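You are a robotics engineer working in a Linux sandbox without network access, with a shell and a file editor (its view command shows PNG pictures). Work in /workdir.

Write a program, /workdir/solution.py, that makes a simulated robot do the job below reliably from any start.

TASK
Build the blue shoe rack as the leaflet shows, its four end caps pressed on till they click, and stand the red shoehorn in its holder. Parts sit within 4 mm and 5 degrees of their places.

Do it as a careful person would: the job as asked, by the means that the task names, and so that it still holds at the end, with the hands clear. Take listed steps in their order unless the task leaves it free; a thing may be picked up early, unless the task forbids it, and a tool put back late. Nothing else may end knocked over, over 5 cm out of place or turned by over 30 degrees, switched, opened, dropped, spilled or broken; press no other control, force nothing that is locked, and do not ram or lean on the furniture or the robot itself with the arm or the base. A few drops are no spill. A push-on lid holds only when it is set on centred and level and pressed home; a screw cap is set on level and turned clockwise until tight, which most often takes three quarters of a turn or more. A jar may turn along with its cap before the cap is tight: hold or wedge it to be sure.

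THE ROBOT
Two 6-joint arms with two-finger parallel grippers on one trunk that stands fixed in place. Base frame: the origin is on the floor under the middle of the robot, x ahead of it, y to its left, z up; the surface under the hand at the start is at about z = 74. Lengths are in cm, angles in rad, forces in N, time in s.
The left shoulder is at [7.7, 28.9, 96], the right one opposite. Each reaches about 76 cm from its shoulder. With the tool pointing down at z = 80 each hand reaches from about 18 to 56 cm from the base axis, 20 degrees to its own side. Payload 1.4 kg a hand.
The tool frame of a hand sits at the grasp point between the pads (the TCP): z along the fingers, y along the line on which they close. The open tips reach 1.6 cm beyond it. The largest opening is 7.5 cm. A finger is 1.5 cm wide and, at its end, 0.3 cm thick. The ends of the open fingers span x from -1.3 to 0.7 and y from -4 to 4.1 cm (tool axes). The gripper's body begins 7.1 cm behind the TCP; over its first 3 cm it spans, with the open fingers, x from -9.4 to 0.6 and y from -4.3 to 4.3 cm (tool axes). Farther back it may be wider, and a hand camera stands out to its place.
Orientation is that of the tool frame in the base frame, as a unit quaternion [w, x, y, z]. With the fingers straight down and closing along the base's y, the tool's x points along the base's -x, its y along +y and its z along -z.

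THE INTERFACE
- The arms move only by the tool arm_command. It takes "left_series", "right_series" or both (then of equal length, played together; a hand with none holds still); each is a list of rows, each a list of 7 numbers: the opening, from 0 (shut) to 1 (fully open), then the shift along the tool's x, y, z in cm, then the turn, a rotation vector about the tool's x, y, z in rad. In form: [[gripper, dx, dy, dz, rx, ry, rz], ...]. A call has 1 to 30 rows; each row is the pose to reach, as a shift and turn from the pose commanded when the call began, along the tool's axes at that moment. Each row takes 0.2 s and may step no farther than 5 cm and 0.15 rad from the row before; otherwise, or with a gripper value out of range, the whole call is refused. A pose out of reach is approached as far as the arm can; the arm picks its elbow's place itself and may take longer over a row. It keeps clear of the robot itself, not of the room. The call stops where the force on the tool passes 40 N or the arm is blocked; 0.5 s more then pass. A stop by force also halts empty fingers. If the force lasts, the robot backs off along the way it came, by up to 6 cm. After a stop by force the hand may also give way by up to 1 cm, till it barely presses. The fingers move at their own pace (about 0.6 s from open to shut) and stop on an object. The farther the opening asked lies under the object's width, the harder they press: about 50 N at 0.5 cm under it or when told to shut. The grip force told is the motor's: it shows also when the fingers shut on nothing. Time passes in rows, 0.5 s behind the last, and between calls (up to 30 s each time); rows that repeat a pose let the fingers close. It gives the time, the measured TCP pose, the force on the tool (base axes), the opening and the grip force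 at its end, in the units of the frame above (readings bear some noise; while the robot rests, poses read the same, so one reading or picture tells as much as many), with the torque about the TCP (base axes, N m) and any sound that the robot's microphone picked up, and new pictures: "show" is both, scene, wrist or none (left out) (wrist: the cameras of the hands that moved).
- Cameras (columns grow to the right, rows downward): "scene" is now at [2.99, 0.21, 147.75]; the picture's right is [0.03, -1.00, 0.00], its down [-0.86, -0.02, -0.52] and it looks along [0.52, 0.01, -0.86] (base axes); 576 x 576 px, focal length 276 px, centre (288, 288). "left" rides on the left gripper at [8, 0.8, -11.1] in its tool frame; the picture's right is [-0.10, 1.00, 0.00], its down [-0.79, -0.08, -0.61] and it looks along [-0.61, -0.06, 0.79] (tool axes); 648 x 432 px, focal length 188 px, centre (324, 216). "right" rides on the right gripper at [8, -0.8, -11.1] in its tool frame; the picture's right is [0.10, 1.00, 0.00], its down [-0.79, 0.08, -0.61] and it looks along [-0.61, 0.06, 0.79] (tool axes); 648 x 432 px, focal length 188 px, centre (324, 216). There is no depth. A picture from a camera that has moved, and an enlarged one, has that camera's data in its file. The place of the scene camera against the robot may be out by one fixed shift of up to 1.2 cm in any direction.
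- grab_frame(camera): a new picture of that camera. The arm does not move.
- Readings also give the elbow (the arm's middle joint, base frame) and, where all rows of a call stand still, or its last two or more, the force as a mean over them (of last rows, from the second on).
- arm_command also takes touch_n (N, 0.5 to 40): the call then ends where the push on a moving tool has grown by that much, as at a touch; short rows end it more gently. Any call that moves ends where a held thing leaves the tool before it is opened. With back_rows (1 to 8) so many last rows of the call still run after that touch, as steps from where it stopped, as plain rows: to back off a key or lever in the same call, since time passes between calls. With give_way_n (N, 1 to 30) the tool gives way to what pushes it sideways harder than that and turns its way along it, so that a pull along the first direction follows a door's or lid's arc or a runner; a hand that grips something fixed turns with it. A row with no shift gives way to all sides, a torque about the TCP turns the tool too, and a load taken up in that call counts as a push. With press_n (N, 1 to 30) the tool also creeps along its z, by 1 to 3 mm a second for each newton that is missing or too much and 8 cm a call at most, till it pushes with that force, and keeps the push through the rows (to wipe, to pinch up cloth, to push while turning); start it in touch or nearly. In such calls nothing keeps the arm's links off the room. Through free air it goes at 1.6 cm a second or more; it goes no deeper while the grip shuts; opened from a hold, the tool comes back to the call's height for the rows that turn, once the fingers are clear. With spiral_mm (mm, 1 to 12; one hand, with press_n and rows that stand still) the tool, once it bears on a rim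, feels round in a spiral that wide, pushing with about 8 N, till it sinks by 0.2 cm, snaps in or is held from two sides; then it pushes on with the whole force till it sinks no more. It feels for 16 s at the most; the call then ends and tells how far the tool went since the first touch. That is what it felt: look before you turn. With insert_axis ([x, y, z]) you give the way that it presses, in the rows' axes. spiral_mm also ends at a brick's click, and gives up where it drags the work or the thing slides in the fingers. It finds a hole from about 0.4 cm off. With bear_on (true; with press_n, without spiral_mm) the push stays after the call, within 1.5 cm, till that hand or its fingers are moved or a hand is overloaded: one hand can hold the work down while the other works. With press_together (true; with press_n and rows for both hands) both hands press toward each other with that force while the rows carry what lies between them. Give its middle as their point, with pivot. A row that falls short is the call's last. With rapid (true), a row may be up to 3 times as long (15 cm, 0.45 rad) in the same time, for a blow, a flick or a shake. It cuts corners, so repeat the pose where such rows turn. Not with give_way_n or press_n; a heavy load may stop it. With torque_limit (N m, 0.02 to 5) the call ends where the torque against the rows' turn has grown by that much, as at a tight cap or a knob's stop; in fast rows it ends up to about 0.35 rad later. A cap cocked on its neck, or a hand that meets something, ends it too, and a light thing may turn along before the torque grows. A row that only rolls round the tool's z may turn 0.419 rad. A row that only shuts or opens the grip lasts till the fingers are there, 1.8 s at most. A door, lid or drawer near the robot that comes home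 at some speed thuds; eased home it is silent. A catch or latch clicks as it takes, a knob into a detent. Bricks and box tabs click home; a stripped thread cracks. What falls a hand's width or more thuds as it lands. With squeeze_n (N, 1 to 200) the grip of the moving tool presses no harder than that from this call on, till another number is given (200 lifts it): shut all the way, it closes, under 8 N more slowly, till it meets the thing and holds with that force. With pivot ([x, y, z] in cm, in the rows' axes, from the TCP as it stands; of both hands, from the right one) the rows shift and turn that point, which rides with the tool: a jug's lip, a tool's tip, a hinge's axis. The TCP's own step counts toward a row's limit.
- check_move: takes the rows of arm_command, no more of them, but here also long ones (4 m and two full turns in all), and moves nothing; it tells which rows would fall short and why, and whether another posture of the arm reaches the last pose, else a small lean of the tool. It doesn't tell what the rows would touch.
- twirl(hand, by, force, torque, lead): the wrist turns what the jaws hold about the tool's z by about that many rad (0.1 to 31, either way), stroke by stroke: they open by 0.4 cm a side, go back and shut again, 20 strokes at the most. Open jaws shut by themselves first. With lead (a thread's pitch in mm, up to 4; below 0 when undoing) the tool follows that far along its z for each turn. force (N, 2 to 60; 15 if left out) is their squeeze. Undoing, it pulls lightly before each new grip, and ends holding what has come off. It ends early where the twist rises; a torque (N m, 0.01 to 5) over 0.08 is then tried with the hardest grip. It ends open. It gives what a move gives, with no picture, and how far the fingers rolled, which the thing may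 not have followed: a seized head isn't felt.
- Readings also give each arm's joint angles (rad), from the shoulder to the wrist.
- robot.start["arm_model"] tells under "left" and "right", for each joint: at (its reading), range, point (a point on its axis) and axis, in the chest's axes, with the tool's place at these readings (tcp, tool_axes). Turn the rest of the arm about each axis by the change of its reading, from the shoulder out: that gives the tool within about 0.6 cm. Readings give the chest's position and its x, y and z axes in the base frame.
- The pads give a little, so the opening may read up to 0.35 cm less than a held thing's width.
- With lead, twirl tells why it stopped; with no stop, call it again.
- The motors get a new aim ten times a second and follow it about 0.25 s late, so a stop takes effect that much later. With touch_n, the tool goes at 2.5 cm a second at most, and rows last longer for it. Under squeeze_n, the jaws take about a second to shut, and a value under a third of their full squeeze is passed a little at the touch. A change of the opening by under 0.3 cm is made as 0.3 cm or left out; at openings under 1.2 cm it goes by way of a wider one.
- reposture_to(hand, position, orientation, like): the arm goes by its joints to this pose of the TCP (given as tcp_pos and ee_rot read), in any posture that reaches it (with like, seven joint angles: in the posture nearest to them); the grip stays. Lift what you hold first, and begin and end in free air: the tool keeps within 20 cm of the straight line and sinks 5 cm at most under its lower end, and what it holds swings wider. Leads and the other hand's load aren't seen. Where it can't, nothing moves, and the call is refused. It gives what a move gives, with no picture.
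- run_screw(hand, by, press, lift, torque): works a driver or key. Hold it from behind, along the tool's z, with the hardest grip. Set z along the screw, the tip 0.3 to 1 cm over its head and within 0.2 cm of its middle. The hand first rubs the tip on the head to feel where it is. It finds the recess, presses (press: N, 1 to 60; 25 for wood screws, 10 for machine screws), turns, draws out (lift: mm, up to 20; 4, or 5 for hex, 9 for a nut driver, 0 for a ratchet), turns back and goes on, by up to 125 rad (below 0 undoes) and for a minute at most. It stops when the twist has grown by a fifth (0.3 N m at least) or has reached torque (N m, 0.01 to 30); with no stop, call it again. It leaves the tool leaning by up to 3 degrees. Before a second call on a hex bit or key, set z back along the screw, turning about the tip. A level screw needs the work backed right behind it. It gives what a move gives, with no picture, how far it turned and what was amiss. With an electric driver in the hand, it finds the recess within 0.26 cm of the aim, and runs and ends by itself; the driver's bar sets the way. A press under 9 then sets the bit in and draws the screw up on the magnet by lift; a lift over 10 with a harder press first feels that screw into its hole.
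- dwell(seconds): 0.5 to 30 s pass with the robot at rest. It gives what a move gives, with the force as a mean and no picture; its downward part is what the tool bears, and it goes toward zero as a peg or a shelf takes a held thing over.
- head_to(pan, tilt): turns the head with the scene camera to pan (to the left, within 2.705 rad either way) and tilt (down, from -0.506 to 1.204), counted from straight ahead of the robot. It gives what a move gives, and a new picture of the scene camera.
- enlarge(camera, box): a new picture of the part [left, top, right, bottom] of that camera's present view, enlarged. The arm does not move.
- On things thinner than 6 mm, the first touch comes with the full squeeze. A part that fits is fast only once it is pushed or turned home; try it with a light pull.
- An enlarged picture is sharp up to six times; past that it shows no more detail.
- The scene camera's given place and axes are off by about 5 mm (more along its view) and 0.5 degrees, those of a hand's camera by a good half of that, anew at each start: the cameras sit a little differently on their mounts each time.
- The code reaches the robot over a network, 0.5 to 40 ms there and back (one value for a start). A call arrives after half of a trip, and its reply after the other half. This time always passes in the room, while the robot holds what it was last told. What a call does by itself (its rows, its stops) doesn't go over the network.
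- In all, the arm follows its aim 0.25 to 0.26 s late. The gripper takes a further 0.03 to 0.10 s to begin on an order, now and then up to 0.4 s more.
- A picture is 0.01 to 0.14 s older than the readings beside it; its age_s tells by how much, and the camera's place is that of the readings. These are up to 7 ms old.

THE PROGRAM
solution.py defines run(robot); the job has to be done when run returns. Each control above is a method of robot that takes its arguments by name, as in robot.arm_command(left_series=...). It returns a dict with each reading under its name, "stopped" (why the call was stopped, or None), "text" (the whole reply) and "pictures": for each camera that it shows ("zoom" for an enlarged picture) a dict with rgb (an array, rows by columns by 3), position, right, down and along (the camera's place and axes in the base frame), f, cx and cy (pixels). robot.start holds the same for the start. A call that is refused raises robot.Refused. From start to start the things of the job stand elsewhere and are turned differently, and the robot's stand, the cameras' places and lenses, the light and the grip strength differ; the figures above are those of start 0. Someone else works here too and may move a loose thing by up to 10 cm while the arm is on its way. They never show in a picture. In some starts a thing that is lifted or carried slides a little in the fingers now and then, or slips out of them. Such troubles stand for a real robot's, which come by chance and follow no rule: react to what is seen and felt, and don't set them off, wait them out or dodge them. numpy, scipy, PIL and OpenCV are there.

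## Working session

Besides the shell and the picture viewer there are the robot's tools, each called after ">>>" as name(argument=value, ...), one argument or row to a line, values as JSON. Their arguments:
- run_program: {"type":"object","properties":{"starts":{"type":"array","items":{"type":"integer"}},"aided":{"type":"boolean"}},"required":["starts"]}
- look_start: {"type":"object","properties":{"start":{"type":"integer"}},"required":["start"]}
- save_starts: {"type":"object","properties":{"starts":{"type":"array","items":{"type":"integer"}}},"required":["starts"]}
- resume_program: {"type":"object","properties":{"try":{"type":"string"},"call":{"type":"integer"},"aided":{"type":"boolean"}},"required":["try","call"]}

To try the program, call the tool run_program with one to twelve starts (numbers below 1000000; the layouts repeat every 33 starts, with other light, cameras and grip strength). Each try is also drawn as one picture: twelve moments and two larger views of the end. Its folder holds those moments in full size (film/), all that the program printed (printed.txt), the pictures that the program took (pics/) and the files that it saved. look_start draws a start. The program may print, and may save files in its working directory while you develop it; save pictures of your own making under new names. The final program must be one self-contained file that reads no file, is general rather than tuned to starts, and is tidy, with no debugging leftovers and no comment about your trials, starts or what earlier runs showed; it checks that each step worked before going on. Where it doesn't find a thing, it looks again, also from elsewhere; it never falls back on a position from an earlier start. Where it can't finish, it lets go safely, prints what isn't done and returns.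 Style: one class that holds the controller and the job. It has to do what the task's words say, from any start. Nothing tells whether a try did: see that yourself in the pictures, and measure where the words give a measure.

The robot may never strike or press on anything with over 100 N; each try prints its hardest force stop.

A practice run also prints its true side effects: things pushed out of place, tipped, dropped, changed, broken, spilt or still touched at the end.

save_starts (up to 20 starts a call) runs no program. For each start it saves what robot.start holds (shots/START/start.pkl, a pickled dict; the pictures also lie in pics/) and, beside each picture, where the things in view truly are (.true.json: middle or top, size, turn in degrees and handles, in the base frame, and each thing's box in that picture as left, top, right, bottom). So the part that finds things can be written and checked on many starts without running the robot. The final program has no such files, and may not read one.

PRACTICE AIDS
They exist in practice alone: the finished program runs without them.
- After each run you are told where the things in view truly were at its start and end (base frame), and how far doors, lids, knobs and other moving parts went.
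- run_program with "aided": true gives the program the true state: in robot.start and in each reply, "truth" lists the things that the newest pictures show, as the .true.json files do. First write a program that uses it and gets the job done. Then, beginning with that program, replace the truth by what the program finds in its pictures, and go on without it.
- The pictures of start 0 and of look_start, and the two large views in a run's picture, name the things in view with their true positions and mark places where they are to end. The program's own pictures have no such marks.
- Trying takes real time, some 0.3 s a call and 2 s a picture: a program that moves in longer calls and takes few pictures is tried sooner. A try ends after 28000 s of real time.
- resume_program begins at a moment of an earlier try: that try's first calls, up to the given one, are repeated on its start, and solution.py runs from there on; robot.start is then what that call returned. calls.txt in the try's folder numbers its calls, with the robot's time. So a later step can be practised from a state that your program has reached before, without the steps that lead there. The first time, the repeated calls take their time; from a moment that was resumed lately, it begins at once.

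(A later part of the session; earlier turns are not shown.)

```bash
cd /workdir && cat src/f_job.py | sed -n 1,520p
```

```text
# ---------------------------------------------------------------- the job

TRIES = 8
Plan = namedtuple("Plan", "cost arm part grip goal")
Guess = namedtuple("Guess", "T spread views odds share evidence", defaults=(1, 0, 0))


class Setback(Exception):
    """A step went wrong, and may be tried again after a new look at the table."""


def camera_pose(picture):
    axes = np.stack([picture[name] for name in ("right", "down", "along")], 1)
    return pose(picture["position"], Rotation.from_matrix(axes).as_matrix())


def obstacle(T, low, high):
    return Body(T, Shape("grey", [(low, high)], solids=[corners(low, high)]))


def cheapest(options):
    return min(options, key=lambda option: option.cost)


class ShoeRack:
    """Controls the robot and does the job."""
    NUDGED = np.array([0.25, 0.25, 0, 0, 0, 0.015])
    LEANING = (0.08, 0.08, 0.03, 0.02, 0.07, 0.03)
    ROUGH = (1.0, 1.0, 0, 0, 0, 0.06)
    TOSSED = (0.8, 0.8, 0.7, 0.09, 0.09, 0.06)
    BENT = (0.15, 0.15, 0.15, 0.012, 0.012, 0.012)
    SLID = np.array([0.15, 0.015, 0.15, 0.003, 0.06, 0.003])
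    PRESS = 33
    LOOKOUTS = np.array([(55.0, -28), (50, -55), (68, -35), (35, -35), (58, -5), (50, 15), (68, 5), (55, 35), (32, 20)])
    WORK, WORK_RANGE = np.array([38.0, -6.0, -0.87]), np.array([4.0, 6.0, 0.35])

    def __init__(self, robot):
        self.robot, self.belief, self.reply = robot, Belief(), robot.start
        self.left, self.right = self.arms = [Arm(side, robot.start["arm_model"][side]) for side in ("left", "right")]
        self.head, self.lenses = self.belief.add(Body(np.eye(4)), (0.7, 0.7, 0.9, 0.009, 0.009, 0.009)), {}
        for arm in self.arms:
            self.belief.add(arm, Arm.SPREAD)
            self.belief.add(arm.camera, (0.25, 0.25, 0.25, 0.005, 0.005, 0.005))
            arm.take_readings(robot.start, self.belief)
            arm.aim = arm.read
            arm.camera.T = inv(arm.read) @ camera_pose(robot.start["pictures"][arm.side])
            self.lenses[arm] = View(robot.start["pictures"][arm.side], arm.camera)
        self.scenery = [obstacle(np.eye(4), (-20, -48, 0), (16.5, 48, 90))]
        self.steps, self.clicked, self.eyes = leaflet_steps(), False, [None]
        self.seats = list(itertools.chain(*self.steps.values()))
        self.things, self.lost, self.trail, self.failures = [], {}, [], 0
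        self.foot, self.tray, self.stand = self.holders = self.add(FOOT, BASES), self.add(TRAY), self.add(STAND)
        for y in TRAY_SLOTS:
            self.add(RAIL, RAILS, pose((0, y, 2.0)) @ LYING, self.tray, (0.02, 0.03, 0.05, 0.002, 0.002, 0))
        self.add(HORN, HORNS, flat(STAND_SLOTS[0], 0, STAND_FLOOR, -QUARTER), self.stand, self.LEANING)
        for x in STAND_SLOTS[1:]:
            self.add(POST, POSTS, pose((x, 0, STAND_FLOOR)), self.stand, (0.04, 0.04, 0.02, 0.004, 0.004, 0))
        for body in [*self.holders, *(self.add(seat.kind.shape, seat.kind) for seat in self.seats if seat.bearer is POSTS)]:
            self.lose(body)

    def add(self, shape, kind=None, T=np.eye(4), parent=None, spread=(0,) * 6):
        self.things.append(self.belief.add(Body(T, shape, parent, kind), spread))
        return self.things[-1]

    def lose(self, body, homes=()):
        """Marks a body to be looked for, first at some homes (parent, pose). A holder still counts as being in the way."""
        self.lost[body] = list(homes)
        if body in self.things and body not in self.holders:
            self.things.remove(body)

    def regain(self, body):
        del self.lost[body]
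        if body not in self.things:
            self.things.append(body)

    def loose(self, *kinds):
        return [thing for thing in self.things if thing.kind in kinds and thing not in self.seated(*kinds)]

    def seated(self, *kinds):
        return [seat.part for seat in self.seats if seat.part and seat.kind in kinds]

    def free_arms(self):
        return [arm for arm in self.arms if not arm.held]

    @staticmethod
    def need(condition, otherwise):
        if not condition:
            raise Setback(otherwise)

    # ------------------------------------------------------------ moving

    def command(self, arm, reads):
        """Sends the tool through poses, given as its readings should show them, and tells whether it got through."""
        rows = np.c_[np.full(len(reads), arm.opening / arm.WIDEST), gap(arm.aim, np.array(reads))]
        self.reply = reply = self.robot.arm_command(**{arm.side + "_series": rows.tolist()})
        arm.take_readings(reply, self.belief)
        arm.aim = arm.read if reply["stopped"] else reads[-1]
        self.clicked |= bool(re.search("heard.*(snap|click)", reply["text"]))
        if arm.held and (arm.width < arm.held.kind.width - 0.45 or "left the tool" in str(reply["stopped"])):
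            part, arm.held = arm.held, None
            part.put(part.world())
            self.lose(part, self.trail)
            self.set_fingers(arm, part.kind.opening)
            raise Setback("the %s slipped out of the fingers" % part.kind.name)
        return not reply["stopped"]

    def follow(self, arm, poses, trust=1.0):
        """Sends the tool through true poses. Later moves make up for a share, trust, of what it ends up trailing by."""
        reads, stations = [arm.aim], arm.read_pose(np.array([*poses, poses[-1], poses[-1]]))
        self.need(size(gap(stations[-1], poses[-1])[:3]) < 12 and arm.inverse(poses[-1])[1] > -0.3, "a pose is out of reach")
        for read in stations:
            reads += between(reads[-1], read, 4.0, 0.12)
        arrived = all(self.command(arm, reads[k:k + 24]) for k in range(1, len(reads), 24))
        arm.allow_for_trailing(trust)
        return arrived

    def move(self, arm, T, pace=1.5, trust=1.0):
        """Moves the tool straight to a pose, by pace cm a row at most, and so slowly that the soft wrist keeps up."""
        start = arm.true_pose(arm.aim)
        rows = np.abs(arm.inverse(T)[0] - arm.inverse(start)[0])[2:].max() / 0.022
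        return self.follow(arm, between(start, T, min(pace, (size(gap(start, T)[:3]) + 0.1) / (rows + 0.1)), 0.06), trust)

    def settle(self, arm, T, within, points=((0, 0, 0),)):
        """Brings the tool to a pose exactly, so that some points of its frame miss their places by less than within.

        Friction makes each joint trail its command. It trails by about the same amount each time it arrives from
        the same side, so the tool comes from above with every joint, as it does when it goes on downward.
        """
        q, above = arm.inverse(np.array([T, raised(T, 1.3)]))[0]
        extra = np.sign(above - q + 0.003) * np.maximum(arm.PLAY - np.abs(above - q), 0)
        dip = (apply(T, points) - apply(arm.forward(q + extra), points))[:, 2].max()
        above = above + (above - q) * max(dip, 0) / 1.3
        back = above + extra - q
        way = arm.forward([above, *(q + share * back for share in (1, 1, 0.7, 0.45, 0.25, 0.1, 0))])
        near = size(gap(arm.T, T)[:3]) < 3 or self.move(arm, raised(T, 1.0))
        for _ in range(5):
            self.need(near and self.follow(arm, way, 0), "the %s hand met something" % arm.side)
            miss = size((apply(arm.T, points) - apply(T, points)) * [1, 1, 0.3]).max()
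            arm.allow_for_trailing(np.interp(miss, (0.12, 0.35), (0.4, 0.9)))
            if miss < within:
                break

    def travel(self, arm, q):
        """Takes the arm round all obstacles to the joint angles q, with the other arm parked."""
        other = self.arms[arm is self.left]
        if size((other.joints() - other.PARK) * other.STRIDE) > 6 and q is not arm.PARK:
            self.travel(other, other.PARK)
        room, joints = self.room(arm, [arm.held]), []
        routes = (room.path(arm, arm.joints(), q, arm.hand_balls(), berth) for berth in (2.2, 1.4, 0.8, 0.4, 0))
        route = next(filter(None, routes), None)
        self.need(route, "there is no free way for the %s arm" % arm.side)
        for a, b in chain(route):
            count = int(max(size((b - a) * arm.STRIDE) / 2.6, np.abs(b - a).sum() / 0.085)) + 3
            share = np.arange(1, count + 1) / count
            joints += [a + s * (b - a) for s in share - 0.06 * np.sin(2 * np.pi * share)]
        if not self.follow(arm, arm.forward(joints)):
            raise Setback("the %s arm was stopped on its way" % arm.side)

    def go(self, arm, T):
        self.travel(arm, arm.inverse(T)[0])

    def park(self):
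        for arm in self.arms:
            if size((arm.joints() - arm.PARK) * arm.STRIDE) > 6:
                self.travel(arm, arm.PARK)

    def set_fingers(self, arm, opening):
        arm.opening = opening
        self.command(arm, [arm.aim] * 5)

    def room(self, arm, without=(), imagined=(), tight=False):
        """What the arm has to keep clear of while the other one is parked. A step that keeps failing gets less margin."""
        other = self.arms[arm is self.left]
        balls = other.balls(other.PARK)
        bodies = [body for body in self.things if body not in without]
        least = Room.TIGHT if tight or self.failures > 2 else Room.ROOMY
        return Room(bodies + self.scenery + list(imagined), balls[balls[:, 3] > 1], least)

    # ------------------------------------------------------------ looking

    def screens(self, arm):
        """The bodies and the balls that may block the sight of an arm's camera, or else the head's."""
        balls = np.vstack([each.balls(each.joints()) for each in self.arms if each is not arm])
        return self.things + ([arm, *arm.fingers] if arm else []), balls

    def view(self, arm=None, around=None, border=0.0):
        """A picture from an arm's camera, or else the head's, enlarged round some points if they are given."""
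        name, lens = arm.side if arm else "scene", self.lenses[arm]
        if around is None:
            picture = self.robot.grab_frame(camera=name)["pictures"][name]
        else:
            pixels, depth = lens.project(np.reshape(around, (-1, 3)))
            half = ((np.ptp(pixels, axis=0) / 2 + border * lens.f / max(depth.min(), 3)) / lens.size).max()
            half = np.ceil(np.clip(half, 1 / 12, 1 / 2) * 72) / 72 * lens.size
            centre = np.clip((pixels.min(0) + pixels.max(0)) / 2, half, lens.size - half).round()
            picture = self.robot.enlarge(camera=name, box=np.r_[centre - half, centre + half].round().tolist())["pictures"]["zoom"]
        return View(picture, lens.camera, *self.screens(arm))

    def sees(self, arm, body):
        """Whether most of a body is in the sight of an arm's camera, or else the head's."""
        lens, (solids, balls) = self.lenses[arm], self.screens(arm)
        points = np.vstack([body.hull(), apply(body.world(), body.shape.balls[:, :3])])
        pixels, depth = lens.project(points)
        covered = hidden(lens.camera.world()[:3, 3], points, [each for each in solids if body not in each.lineage()], balls)
        return (lens.shows(pixels) & (depth > 2) & ~covered).mean() > 0.5

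    def closeups(self, body, border, eyes):
        return [self.view(arm, body.hull(), border) for arm in eyes if self.sees(arm, body)]

    def observe(self, views, targets, landmarks=()):
        """Fits the targets and landmarks to the views, and keeps the result if every target matches."""
        fit = Fit(self.belief, views, list(dict.fromkeys([*targets, *landmarks]))).solve(*targets)
        held = [arm.held for arm in self.arms]
        matched = all(fit.share(body) > (body.kind if body in held else body.shape).match for body in targets)
        fit.accept() if matched else fit.undo()
        return matched

    def family(self, body):
        """A body, and all that rides on it."""
        return [body] + [thing for thing in self.things if body in thing.lineage()[1:]]

    def weigh(self, body, guess):
        """Fits a body near a guessed pose. Edges that are unduly hidden count against it, and so does a pose in which
        it would lie in another thing or float in the air."""
        shape, family = body.shape, self.family(body)
        body.put(guess.T)
        self.belief.doubt(body, guess.spread, afresh=True)
        self.belief.doubt(body, (0, 0, 2.0 * (shape.colour == "grey"), 0, 0, 0), guess.T)
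        fit = Fit(self.belief, guess.views, [body] + [each for each in family[1:] if each.kind is not RAILS]).search().refine()
        T, due = body.T, 0.4 * len(guess.views) * shape.weights(shape.outline(np.full(3, 99.0))).sum()
        fit.undo()
        points, radii = apply(T, shape.balls[:, :3]), shape.balls[:, 3]
        others = Room([thing for thing in self.things if thing not in family])
        possible = (others.distance(points) - radii < -0.35).mean() < 0.3 and others.gap_to(points, radii) < 0.9
        return guess._replace(T=T, share=possible * fit.share(weighted=True, least=due + 1), evidence=guess.odds * fit.evidence())

    def guesses(self, body, view, eyes):
        """Sets of poses in which a body may lie where a view hints at it: on the table, and then on other things."""
        shape, family = body.shape, self.family(body)
        chart = Chart(view, [thing for thing in self.things if thing not in family] + self.scenery)
        for place in chart.places(shape, 4, Room(self.scenery)):
            body.put(place @ shape.resting(shape.rolls[0]))
            views, ray = self.closeups(body, 5, eyes), view.camera.world()[:3, 3] - body.middle()
            for lift in [0] if body in self.holders else [0, 1.5, 3]:
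                yield [Guess(shifted(place, lift * ray / ray[2]) @ turned(2, yaw) @ shape.resting(roll),
                             self.TOSSED if lift else self.ROUGH, views, 1 - 0.2 * (lift > 0) - 0.08 * (roll != 0))
                       for roll in shape.rolls for yaw in degrees(0, 360, 45 if shape is CAP and roll == QUARTER else 180)[1:]]

    def find(self, body, view, eyes):
        """Searches a view of the table for a body, and fits it to close-ups."""
        least, found, last = 0.7 if body.shape.colour == "grey" else body.shape.match, [], body.world()
        for guesses in self.guesses(body, view, eyes):
            found += [guess for guess in (self.weigh(body, guess) for guess in guesses) if guess.share > least]
            if any(guess.share > 0.78 for guess in found):
                break
        best = max(found, key=lambda guess: guess.evidence, default=Guess(last, self.ROUGH, []))
        body.put(best.T)
        self.belief.doubt(body, best.spread, afresh=True)
        return self.observe(best.views, [body], [each for each in self.family(body) if each.kind is not RAILS])

    def find_at_home(self, part, eyes):
        for part.parent, part.T in self.lost[part]:
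            self.belief.doubt(part, np.hypot(self.LEANING, (0, 0, 0.6, 0, 0, 0)), part.world(), afresh=True)
            if self.observe(self.closeups(part, 3, eyes), [part], [part.parent]):
                return True
        return False

    def scan(self, arm, bodies):
        """Looks for lost bodies with an arm's camera, or else the head's, the largest first."""
        view, eyes, missed = self.view(arm), list(dict.fromkeys([*self.eyes, arm])), []
        landmarks = [body for body in self.holders if arm and body not in self.lost and self.sees(arm, body)]
        if landmarks:
            self.observe([view], landmarks[:1], landmarks)
        for body in sorted(bodies, key=lambda body: -body.shape.radius):
            if self.find_at_home(body, eyes) or body.shape not in missed and self.find(body, view, eyes):
                self.regain(body)
            else:
                missed += [FRAME, CAP] if body is self.foot else [body.shape]

    def overlook(self, arm, point):
        """Takes an arm's camera to where it looks down on a point of the table."""
        heading = np.arctan2(*(point[:2] - arm.base[:2])[::-1])
        tools = np.array([tool((*(point[:2] - back * np.array([np.cos(yaw), np.sin(yaw)])), TABLE + 25), yaw, tilt)
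                          for yaw in heading + np.radians([0, -20, 20]) for back in (12, 6, 18, 26) for tilt in (0, 0.3)])
        costs = self.room(arm).strain(arm, tools, arm.opening)
        if np.isfinite(costs).any():
            self.go(arm, tools[costs.argmin()])

    def get_ready(self):
        """Turns the head to the table, raises the arms out of its view, and learns how the hands' cameras sit."""
        picture = self.robot.head_to(pan=0.0, tilt=0.95)["pictures"]["scene"]
        self.head.T, self.lenses[None] = camera_pose(picture), View(picture, self.head)
        for arm in self.arms:
            self.move(arm, raised(arm.T, max(0, TABLE + 30 - arm.T[2, 3])), 3)
        self.park()
        for arm in self.arms:
            self.observe([self.view(arm, np.vstack([finger.hull()[:4] for finger in arm.fingers]), 2)], arm.fingers)

    def surroundings(self):
        """The wall on the right, the leaflet, and the space of the things to the left of the rails."""
        view = self.view()
        chart = Chart(view, self.things)
        edge = chart.leaflet()
        sheet = self.belief.add(Body(edge @ turned(1, 0.56), LEAFLET))
        self.belief.doubt(sheet, (1.5, 2.5, 0, 0, 0.04, 0.06), edge)
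        fit = Fit(self.belief, [view], [sheet]).solve(sheet)
        leaflet = Body(sheet.T, LEAFLET)
        fit.undo()
        return [obstacle(chart.wall(self.stand.hull()[:, 1].min()), (-60, -30, 0), (60, 0.5, 100)),
                leaflet if fit.share() > LEAFLET.match else sheet,
                obstacle(flat(45, self.tray.hull()[:, 1].max() + 6, TABLE), (-30, 0, 0), (50, 40, 18))]

    def survey(self):
        """Finds the holders, what stands round them and the small parts, and learns how the arms' readings err."""
        self.scan(None, [body for body in self.holders if body in self.lost])
        self.need(self.lost.keys().isdisjoint(self.holders), "the foot, the rails or the posts are not to be seen")
        self.scenery[1:] = self.surroundings()
        self.scan(None, self.lost)
        for arm, holder in zip(self.arms, (self.tray, self.stand)):
            for target in (self.foot, holder):
                self.overlook(arm, target.middle())
                self.observe([self.view(arm)], [target], [self.foot, holder, *self.loose(FRAMES)])
        self.eyes = [None, *self.arms]
        if self.lost:
            self.review()

    def inspect(self):
        """Checks that the parts built in so far are still at their seats."""
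        seats = [seat for seat in self.seats if seat.part and seat.kind is not CAPS]
        rack = [self.foot] + [seat.part for seat in seats]
        self.jolt(1)
        views = [self.view(arm, np.vstack([body.hull() for body in rack]), 2) for arm in self.eyes if self.sees(arm, self.foot)]
        fit = Fit(self.belief, views, rack).solve(self.foot)
        fit.undo()
        for seat in seats:
            if fit.share(self.foot) > FOOT.match and fit.share(seat.part) < 0.55 * seat.part.shape.match:
                self.lose(seat.part, [(self.foot, seat.T)])
                seat.part = None

    def review(self):
        """Parks the arms, checks that all things are where they were, and searches for those that are not."""
        self.park()
        for body in [thing for thing in self.things if thing.parent is None and thing not in self.lost]:
            self.belief.doubt(body, self.NUDGED)
            if not self.observe(self.closeups(body, 4, [None]), [body]):
                self.belief.doubt(body, 2 * self.NUDGED)
                views = self.closeups(body, 4, self.eyes)
                if views and not self.observe(views, [body]):
                    self.lose(body)
        if self.foot not in self.lost:
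            self.inspect()
        for arm in (None, self.right, self.left):
            if self.lost:
                self.scan(arm, self.lost)
        for point in self.LOOKOUTS:
            arm = self.arms[int(point[1] < 0)]
            if self.lost and not arm.held:
                self.overlook(arm, point)
                self.scan(arm, self.lost)

    # ------------------------------------------------------------ planning

    def plans(self, part, goals, imagined=(), without=()):
        """For each goal pose, the cheapest way for one arm to take the part there with one grip."""
        kind, best = part.kind, [Plan(np.inf, None, part, None, goal) for goal in goals]
        for arm in self.free_arms():
            room = self.room(arm, [part, *without], imagined)
            costs, tools = room.stances(arm, kind, part.world(), kind.opening)
            costs = costs + kind.costs
            for k, goal in enumerate(goals if np.isfinite(costs).any() else ()):
                total = costs + room.stances(arm, kind, goal, kind.slack, costs < costs.min() + 8)[0]
                if total.min() < best[k].cost:
                    best[k] = Plan(total.min(), arm, part, inv(part.world()) @ tools[total.argmin()], goal)
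        return best

    def handiness(self, part, imagined=(), without=()):
        """The least cost at which an arm could take hold of the part."""
        kind, rooms = part.kind, {arm: self.room(arm, [part, *without], imagined) for arm in self.arms}
        return min((room.stances(arm, kind, part.world(), kind.opening)[0] + kind.costs).min() for arm, room in rooms.items())

    def free_spots(self, part, roll, count, imagined=()):
        """Poses in which the part, tipped by roll, could lie on the table with room round it, the handiest first."""
        yaws = [0.0] if part.kind is CAPS and not roll else degrees(0, 340, 20)
        x, y, yaw = (grid.ravel() for grid in np.meshgrid(np.arange(25, 62, 2.0), np.arange(-48, 40, 2.0), yaws))
        spots = flat(x, y, TABLE, yaw) @ part.shape.resting(roll)
        points = apply(spots, part.shape.balls[:, :3])
        room = Room([body for body in self.things if body is not part] + self.scenery + list(imagined))
        space = (room.distance(points) - part.shape.balls[:, 3]).min(1)
        ranks = np.hypot(x - 34, y + 28) / 10 + np.maximum(6 - space, 0)
        ranks[(space < 1.8) | (points[..., 0].min(1) < 24)] = np.inf
        chosen = []
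        while len(chosen) < count and np.isfinite(ranks.min()):
            k = ranks.argmin()
            chosen.append(spots[k])
            ranks[(np.hypot(x - x[k], y - y[k]) < 7) & (yaw == yaw[k])] = np.inf
        return np.reshape(chosen, (-1, 4, 4))

    def stopover(self, part, goals, imagined=(), righting=True):
        """The cheapest plan that lays the part down where it can go on to one of the goals, or at least is handier.

        Its cost includes that of going on. A part that has fallen over is let go so tipped that it falls back by one face,
        or else is laid where there is more room for that.
        """
        shape, roll = part.shape, part.shape.roll_in(part.world())
        fallen = np.sign(roll) * (0 in shape.rolls)
        tip = fallen * righting
        fall = inv(shape.resting(roll - tip)) @ shape.resting(roll - tip * QUARTER)
        spots = raised(self.free_spots(part, roll - tip, 150 if tip else 60, imagined), 0.45 * abs(tip))
        best, wanted = Plan(np.inf, None, part, None, None), np.inf if fallen else self.handiness(part) - 5
        for plan in sorted(self.plans(part, spots), key=lambda plan: plan.cost)[:60]:
            if plan.cost < best.cost:
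                ghost = Body(plan.goal @ fall, shape, kind=part.kind)
                onward = cheapest(self.plans(ghost, goals, imagined, [part])).cost
                if onward > 7 and wanted > 0:
                    handiness = self.handiness(ghost, imagined, [part])
                    onward = min(onward, 6 + handiness) if handiness < wanted else onward
                if plan.cost + onward < best.cost - 0.5:
                    best = plan._replace(cost=plan.cost + onward)
        return self.stopover(part, goals, imagined, False) if tip and not best.arm else best

    def next_move(self, parts, goal, bearable):
        """A plan that takes one of some parts to the goal or, if that costs more than is bearable, to a stopover."""
        plan = cheapest(self.plans(part, [goal])[0] for part in parts)
        if plan.cost > bearable and parts[0].parent not in (self.tray, self.stand):
            plan = cheapest([plan._replace(cost=1.5 * plan.cost)] + [self.stopover(part, [goal]) for part in parts])
        return plan

    def backwardness(self, part, goal):
        """Parts at the goal are taken first, then those that lie about, and last those on which another lies."""
        if part.parent not in (self.tray, self.stand):
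            return int(self.miss(part, goal) > 3)
        strays = Room([other for other in self.loose(part.kind) if not other.parent])
        return 2 + int(strays.distance(apply(part.world(), part.shape.balls[:, :3])).min() < 1.2)

    # ------------------------------------------------------------ handling

    def spot(self, arm, part):
        """Fits a part that is to be picked up, and its holder, to the picture of the hand's camera."""
        root, views = part.lineage()[-1], [self.view(arm)]
        for _ in range(3):
            if self.observe(views, [root if root is self.tray else part], [root]):
                return
            self.belief.doubt(arm, self.BENT, arm.T @ pose(-Arm.TIP))
            self.belief.doubt(part, self.BENT)
            self.belief.doubt(root, self.NUDGED)
        raise Setback("the %s is not where it was" % part.kind.name)

    def grasp(self, plan):
        """Brings the fingers from above a part round it, steered by the hand's camera, and shuts them."""
        arm, part, kind = plan.arm, plan.part, plan.part.kind
        self.belief.doubt(part.lineage()[-1], self.NUDGED)
        if kind is HORNS:
            self.belief.doubt(part, self.LEANING, part.world())
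        for _ in range(3):
            self.spot(arm, part)
            miss = size(gap(arm.T, part.world() @ plan.grip @ BACK_OFF)[:3])
            self.settle(arm, part.world() @ plan.grip @ BACK_OFF, 0.2)
            if miss < 1:
                break
        self.need(self.move(arm, raised(part.world() @ plan.grip, 0.15)), "the hand was stopped at the %s" % kind.name)
        self.spot(arm, part)
        if size(gap(arm.T, part.world() @ plan.grip)[:3]) > 0.22:
            self.settle(arm, part.world() @ plan.grip, 0.15)
        self.set_fingers(arm, 0)
        self.need(abs(arm.width - kind.width) < 0.6, "the fingers missed the %s" % kind.name)

    def pick(self, plan):
        """Takes hold of a part and lifts it."""
        arm, part, kind = plan.arm, plan.part, plan.part.kind
        arm.opening, above = kind.opening, part.world() @ plan.grip @ BACK_OFF
        self.trail = [(part.parent, part.T)] if part.parent else []
        self.go(arm, above)
        try:
            self.grasp(plan)
        except Setback:
            self.set_fingers(arm, kind.opening)
            self.move(arm, above)
            self.lose(part, self.trail)
            raise
        arm.held = part
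        self.belief.attach(part, arm)
        miss = gap(np.eye(4), part.T @ plan.grip)
        part.T = step(miss * [1, 0, 1, 0, 1, 0]) @ inv(plan.grip)
        self.belief.doubt(part, (0.03, 0.05, 0.03, 0.015, 0.01, 0.015), arm.T)
        self.need(self.move(arm, raised(arm.T, kind.rise)), "the %s could not be lifted" % kind.name)

    def let_go(self, arm, parent):
        part, arm.held = arm.held, None
        self.set_fingers(arm, part.kind.slack)
        self.belief.attach(part, parent)
        self.move(arm, arm.T @ BACK_OFF)

    def best_turn(self, arm, goal):
        """The goal pose of the held part, turned so that the arm reaches it best."""
        part = arm.held
        goals = goal @ part.kind.turns
        costs = self.room(arm, [part], tight=True).station(arm, part.kind, goals @ inv(part.T), part.kind.slack)
        if not np.isfinite(costs).any():
            self.put_away(arm)
            raise Setback("the %s needs a new grip" % part.kind.name)
        return goals[costs.argmin()]

    def set_down(self, arm, goal):
        """Lays the held part on the table at a pose."""
        part, goal = arm.held, self.best_turn(arm, goal)
        self.go(arm, raised(goal, part.kind.rise) @ inv(part.T))
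        self.belief.doubt(part, self.SLID, arm.T)
        self.observe([self.view(arm)], [part])
        self.move(arm, raised(goal, 1.2) @ inv(part.T))
        self.move(arm, raised(goal, 0.05) @ inv(part.T), 0.5, trust=0)
        self.let_go(arm, None)
        part.put(goal)
        self.belief.doubt(part, (0.5, 0.5, 0, 0, 0, 0.03), afresh=True)
        lying = raised(part.shape.resting(part.shape.roll_in(goal)), TABLE)
        if size(goal[2, 2:] - lying[2, 2:]) > 0.02 or not self.observe([self.view(arm)], [part]):
            self.lose(part)

    def shift(self, plan):
```

```bash
cd /workdir && cat src/f_job.py | sed -n 520,840p
```

```text
    def shift(self, plan):
        """Moves a part to another place on the table."""
        self.pick(plan)
        self.belief.doubt(plan.part, (0.1, 0.1, 0.1, 0.05, 0.03, 0.02), plan.arm.T)
        self.observe([self.view(plan.arm)], [plan.part])
        self.set_down(plan.arm, plan.goal)
        if plan.part in self.lost:
            self.review()

    def put_away(self, arm):
        """Lays the held part on any free spot that the arm reaches with its present grip, to be looked at anew."""
        part, room = arm.held, self.room(arm, [arm.held])
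        for roll, drop in itertools.product((*part.shape.rolls, 0), (0.0, 0.7)):
            spots = raised(self.free_spots(part, roll, 200), drop)[:, None] @ part.kind.turns[None, ::1 if part.kind is CAPS else 3]
            costs = room.station(arm, part.kind, spots @ inv(part.T), part.kind.slack)
            if np.isfinite(costs).any():
                self.set_down(arm, spots.reshape(-1, 4, 4)[costs.argmin()])
                return self.lose(part)
        raise Setback("there is no room to lay the %s down" % part.kind.name)

    # ------------------------------------------------------------ fitting parts to the rack

    def place_of(self, seat):
        """The pose of a seat in the room, moved along with the parts that bear it."""
        T = self.foot.T @ seat.T
        bearers = [each for each in self.seats if each.kind is seat.bearer and each.part]
        if not bearers:
            return T
        meant, actual = apply(raised(T, seat.kind.depth), seat.kind.joints), []
        for point in meant:
            bearer = min(bearers, key=lambda each: size((self.foot.T @ each.T)[:2, 3] - point[:2]))
            actual.append(apply(bearer.part.world() @ inv(self.foot.T @ bearer.T), point))
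        (ax, ay, _), (bx, by, _) = meant[-1] - meant[0], actual[-1] - actual[0]
        yaw = np.arctan2(ax * by - ay * bx, ax * bx + ay * by)
        return pose(T[:3, 3] + np.mean(actual - meant, 0), spin(2, yaw) @ T[:3, :3])

    def watch(self, arm, part):
        """Fits a part at its seat, and the rack, to pictures from both hands and the head."""
        joints = apply(part.world(), part.kind.joints)
        views = [self.view(arm), self.view(self.arms[arm is self.left], joints, 12)]
        views += [self.view(None, joint, 6) for joint in joints]
        if part.kind is not RAILS:
            views += [self.view(arm, joint, 3.5) for joint in joints]
        return self.observe(views, [self.foot, part], self.seated(POSTS, FRAMES))

    def jolt(self, share):
        """Allows for the rack having been pushed or shaken."""
        self.belief.doubt(self.foot, share * self.NUDGED)
        for post in self.seated(POSTS):
            self.belief.doubt(post, share * np.array([0.01, 0.01, 0, 0.008, 0.008, 0]), post.world())
        for frame in self.seated(FRAMES):
            self.belief.doubt(frame, share * np.array([0.12, 0.12, 0, 0, 0, 0.008]))

    @staticmethod
    def miss(part, T, upward=1.0):
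        """How far the points at which a part meets the rack are from where the pose T has them, at the most."""
        here, there = apply(part.world(), part.kind.joints), apply(T, part.kind.joints)
        return min(size((here - ends) * [1, 1, upward]).max() for ends in (there, there[::-1]))

    def sight(self, arm, part, slid):
        """Looks at a part at its seat, allowing for some sliding in the fingers, and for much more if it isn't found."""
        for share in (slid, 3):
            self.belief.doubt(part, share * self.SLID, arm.T)
            self.jolt(share)
            if self.watch(arm, part):
                return True
        return False

    def line_up(self, arm, over):
        """Brings the held part, by sight, to hover exactly at the mouth of its seat. over gives its pose at a height."""
        part, kind = arm.held, arm.held.kind
        for slid in (1, 0.1, 0.1, 0.1, 0.1):
            self.need(self.sight(arm, part, slid), "the %s and its seat are not to be seen" % kind.name)
            hover = over(kind.depth + 0.35)
            miss = self.miss(part, hover, 0.3)
            if miss > kind.play:
                self.settle(arm, hover @ inv(part.T), kind.play, apply(part.T, kind.joints))
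            if miss < 0.25:
                break
        self.need(miss < 0.8, "the %s cannot be lined up with its seat" % kind.name)

    def lower(self, arm, over):
        """Lowers the held part toward its seat until it meets something, and tells how deep it got."""
        part, kind = arm.held, arm.held.kind
        for depth in np.minimum((0.15 + kind.shove, 0.7 + kind.shove, 2.2, 3.2, np.inf), kind.depth):
            self.move(arm, over(kind.depth - depth) @ inv(part.T), 0.25, trust=0)
            reached = over(kind.depth)[2, 3] - part.world()[2, 3]
            allowed = 0.15 if arm.force[2] > 22 * kind.shove else kind.shove * (1 + 0.3 * depth)
            if depth == kind.depth or depth - reached > allowed:
                return reached

    def shows_inside(self, arm, over):
        """Whether the cameras show every joint of the held part well inside its seat."""
        part, kind = arm.held, arm.held.kind
        seen = self.sight(arm, part, 0.6)
        return seen and self.miss(part, over(0), 0) < 0.5 and self.miss(part, over(0)) < kind.depth - kind.caught

    def insert(self, arm, seat):
        """Sets the held part lightly on its seat, again and again until it sinks in."""
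        part, kind = arm.held, arm.held.kind
        upright = self.place_of(seat)
        offset = inv(upright) @ self.best_turn(arm, upright @ kind.release)

        def over(height):
            return raised(self.place_of(seat) @ offset, height)

        self.go(arm, over(kind.rise) @ inv(part.T))
        for _ in range(12):
            self.line_up(arm, over)
            if self.lower(arm, over) > kind.caught and self.shows_inside(arm, over) or self.clicked:
                return
            self.move(arm, raised(arm.T, over(kind.depth + 1.2)[2, 3] - part.world()[2, 3]), 0.8, trust=0)
            self.settle(arm, over(kind.depth + 0.6) @ inv(part.T), 0.3)
        raise Setback("the %s would not go into its seat" % kind.name)

    def press(self, arm):
        """Presses straight down, harder and harder, until something clicks or the force is reached.

        The arm bends aside under the load, so each push is aimed against what it has strayed so far.
        """
        start, against = arm.T, np.zeros(6)
        for depth in np.arange(0.4, 7.5, 0.4):
            self.follow(arm, [raised(start @ step(against), -depth)], trust=0)
            level = raised(start, arm.T[2, 3] - start[2, 3])
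            if self.clicked or arm.force[2] > self.PRESS or self.reply["stopped"] or size(gap(start, arm.T)[:3]) > 1.8:
                break
            against = (against - 0.7 * gap(level, arm.T)) * (depth + 0.8) / (depth + 0.4)
        self.move(arm, raised(level, 0.2), 0.6, trust=0)

    def press_from_above(self, arm, cap):
        """Presses on the top of a cap with the tips of the shut fingers."""
        self.set_fingers(arm, 0)
        touch = pose(apply(cap.world(), (0, 0, CAP_HEIGHT)), arm.T[:3, :3]) @ pose((-0.4, 0, -1.65))
        self.settle(arm, raised(touch, 0.4), 0.2)
        self.press(arm)
        self.move(arm, arm.T @ BACK_OFF)

    def fetch(self, kind, goal):
        """Picks up a loose part of a kind with a grip that suits the goal, by way of the table if need be."""
        for bearable in (9, 10, 10, 10, 99, 99):
            ranks = {part: self.backwardness(part, goal) for part in self.loose(kind)}
            self.need(ranks, "no %s is to be seen" % kind.name)
            plans = (self.next_move([part for part in ranks if ranks[part] == rank], goal, bearable)
                     for rank in sorted(set(ranks.values())))
            plan = next((plan for plan in plans if plan.arm), None)
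            self.need(plan, "no %s is within reach" % kind.name)
            if plan.goal is goal:
                self.pick(plan)
                return plan.arm
            self.shift(plan)
        raise Setback("no %s can be brought to its seat" % kind.name)

    def sits(self, part, seat):
        return self.miss(part, self.place_of(seat)) < 0.35

    def fit_part(self, seat):
        """Takes a loose part to a seat of the rack, and checks that it sits there."""
        kind = seat.kind
        arm = next((arm for arm in self.arms if arm.held), None) or self.fetch(kind, self.place_of(seat) @ kind.release)
        part, self.clicked = arm.held, False
        self.trail.append((self.foot, inv(self.foot.T) @ self.place_of(seat)))
        self.insert(arm, seat)
        if kind is CAPS and not self.clicked:
            self.press(arm)
        self.let_go(arm, self.foot)
        self.check_seat(arm, part, seat)
        for _ in range(3):
            if kind is CAPS and not self.clicked:
                self.press_from_above(arm, part)
                self.check_seat(arm, part, seat)
        self.need(self.clicked if kind is CAPS else self.sits(part, seat), "the %s does not sit" % kind.name)
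        return part

    def check_seat(self, arm, part, seat):
        """Finds a part that has been let go at its seat."""
        part.put(self.place_of(seat), self.foot)
        self.belief.doubt(part, (0.1, 0.1, 0.2, 0.01, 0.01, 0.01), afresh=True)
        if part.kind is HORNS:
            self.belief.doubt(part, self.LEANING, part.world())
        self.jolt(1)
        if not self.watch(arm, part):
            self.jolt(4)
            if not self.watch(arm, part) and not self.clicked:
                self.lose(part, self.trail)
                raise Setback("the %s is not at its seat" % part.kind.name)

    # ------------------------------------------------------------ the steps

    def skeleton(self, T, *kinds):
        """The foot with its parts of some kinds, as they would stand if it lay at the pose T."""
        return [Body(T, FOOT)] + [Body(place, kind.shape) for kind in kinds for place in self.places_for(kind, T)]

    def places_for(self, kind, T):
        return [T @ seat.T for seat in self.seats if seat.kind is kind]

    def foot_goals(self, middle, spread):
        """Poses for the foot round a middle (x, y, yaw), the best first, each with the small parts that are in its way."""
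        offsets = np.array(list(itertools.product(np.linspace(-1.5, 1.5, 15), repeat=3)))
        offsets = offsets[size(offsets) < 1.6]
        x, y, yaw = (middle + offsets * spread).T
        goals, small = flat(x, y, TABLE, yaw), self.loose(FRAMES, CAPS)
        points, radii = apply(goals, FOOT.balls[:, :3]), FOOT.balls[:, 3]
        fixed = Room([body for body in self.things if body not in [self.foot, *small]] + self.scenery)
        space = (fixed.distance(points) - radii).min(1)
        outside = [np.maximum(np.abs(apply(inv(goals), part.hull())[..., :2]) - [14.8, 11.2], 0) for part in small]
        in_way = np.array([np.minimum(size(out).min(1), (Room([part]).distance(points) - radii).min(1)) < 2
                           for part, out in zip(small, outside)]).reshape(-1, len(goals))
        ranks = size(offsets) ** 2 + 1.5 * in_way.sum(0) + np.maximum(4 - space, 0)
        return [(goals[k], list(itertools.compress(small, in_way[:, k]))) for k in np.argsort(ranks) if space[k] > 1.5][:25]

    def foot_plans(self):
        """Moves that bring the foot toward the work place: it is turned in two stages if need be, and its way is cleared first."""
        work = flat(*self.WORK[:2], TABLE, self.WORK[2])
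        halfway = self.WORK + (0, 0, yaw_of(inv(work) @ self.foot.T) / 2)
        for middle, spread in ((self.WORK, self.WORK_RANGE), (halfway, self.WORK_RANGE * (2.5, 2, 1))):
            for goal, blockers in self.foot_goals(middle, spread):
                plan = self.plans(self.foot, [goal], without=blockers)[0]
                if plan.arm and blockers:
                    plan = self.clear_away(blockers[0], goal if middle is self.WORK else work, Body(goal, FOOT))
                if plan.arm:
                    yield plan

    def place_foot(self, allowed):
        """Brings the foot to where both arms reach all its seats, unless it is no farther from there than allowed."""
        for limit in [allowed] + [1.8] * 10:
            offset = np.r_[self.foot.T[:2, 3] - self.WORK[:2], wrap(yaw_of(self.foot.T) - self.WORK[2])]
            if size(offset / self.WORK_RANGE) < limit:
                return
            plan = next(self.foot_plans(), None)
            self.need(plan or limit < 1.8, "the foot cannot be brought within reach")
            if plan:
                self.shift(plan)
        raise Setback("the foot does not stay within reach")

    def clear_away(self, part, T, *imagined):
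        """A plan that lays a frame or a cap where it is handy for a rack at the pose T."""
        rack = self.skeleton(T, POSTS, *[FRAMES] * (part.kind is CAPS))
        return self.stopover(part, self.places_for(part.kind, T), [*rack, *imagined])

    def make_way(self):
        """Moves frames and caps that the growing rack would make hard to reach, and rights those that have fallen over."""
        for part in self.loose(FRAMES, CAPS):
            rack = self.skeleton(self.foot.T, POSTS, *[FRAMES] * (part.kind is CAPS))
            hindered = self.handiness(part, rack, self.loose(POSTS)) > max(self.handiness(part) + 1.2, 2)
            if part in self.things and (hindered or part.shape.roll_in(part.world())):
                plan = self.clear_away(part, self.foot.T)
                if plan.arm:
                    self.shift(plan)

    def open_steps(self):
        return [name for name, seats in self.steps.items() if not all(seat.part for seat in seats)]

    def advance(self):
        """Fills the farthest empty seat of the first step that is not done."""
        seats = [seat for seat in self.steps[self.open_steps()[0]] if not seat.part]
        kind = seats[0].kind
        for arm in self.arms:
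            if arm.held and arm.held.kind is not kind:
                self.put_away(arm)
                self.review()
        if not self.seated(RAILS):
            self.place_foot(1.8)
        if kind is POSTS and not self.seated(POSTS):
            self.make_way()
        seat = max(seats, key=lambda seat: size(self.place_of(seat)[:3, 3] - self.arms[kind is not RAILS].base))
        present = [part for part in self.loose(kind) if kind is not CAPS and part.parent is self.foot and self.sits(part, seat)]
        seat.part = present[0] if present else self.fit_part(seat)

    def recover(self):
        """Lays down what is better gripped anew, and has a new look at everything."""
        for arm in self.arms:
            if arm.held and arm.held.kind in (BASES, FRAMES, CAPS, RAILS, POSTS)[:3 if self.failures < 3 else 5]:
                self.put_away(arm)
        self.review()

    def attempt(self, action, *arguments):
        """Tries an action until it works."""
        for self.failures in range(TRIES):
            try:
                if self.failures:
                    self.recover()
                return action(*arguments)
            except Setback as setback:
                print("Setback:", setback)
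                if self.failures == TRIES - 1:
                    raise

    def assemble(self):
        """Works through the leaflet, and looks the rack over after each of its steps."""
        for _ in range(2 * len(self.seats)):
            before = self.open_steps()
            self.attempt(self.advance)
            if self.open_steps() != before:
                self.attempt(self.review)
            if not self.open_steps():
                return
        raise Setback("parts keep leaving their seats")

    def give_up(self, reason):
        """Lets go safely, takes the hands clear, and tells what is not done."""
        print("Stopped because %s. Not done: %s." % (reason, ", ".join(self.open_steps()) or "the last check"))
        for arm in self.arms:
            with contextlib.suppress(Setback, self.robot.Refused):
                if arm.held:
                    self.put_away(arm)
        with contextlib.suppress(Setback, self.robot.Refused):
            self.park()

    def work(self):
        try:
            self.get_ready()
            self.attempt(self.survey)
            self.attempt(self.place_foot, 1.2)
            self.assemble()
        except (Setback, self.robot.Refused) as trouble:
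            self.give_up(trouble)


def run(robot):
    ShoeRack(robot).work()
```

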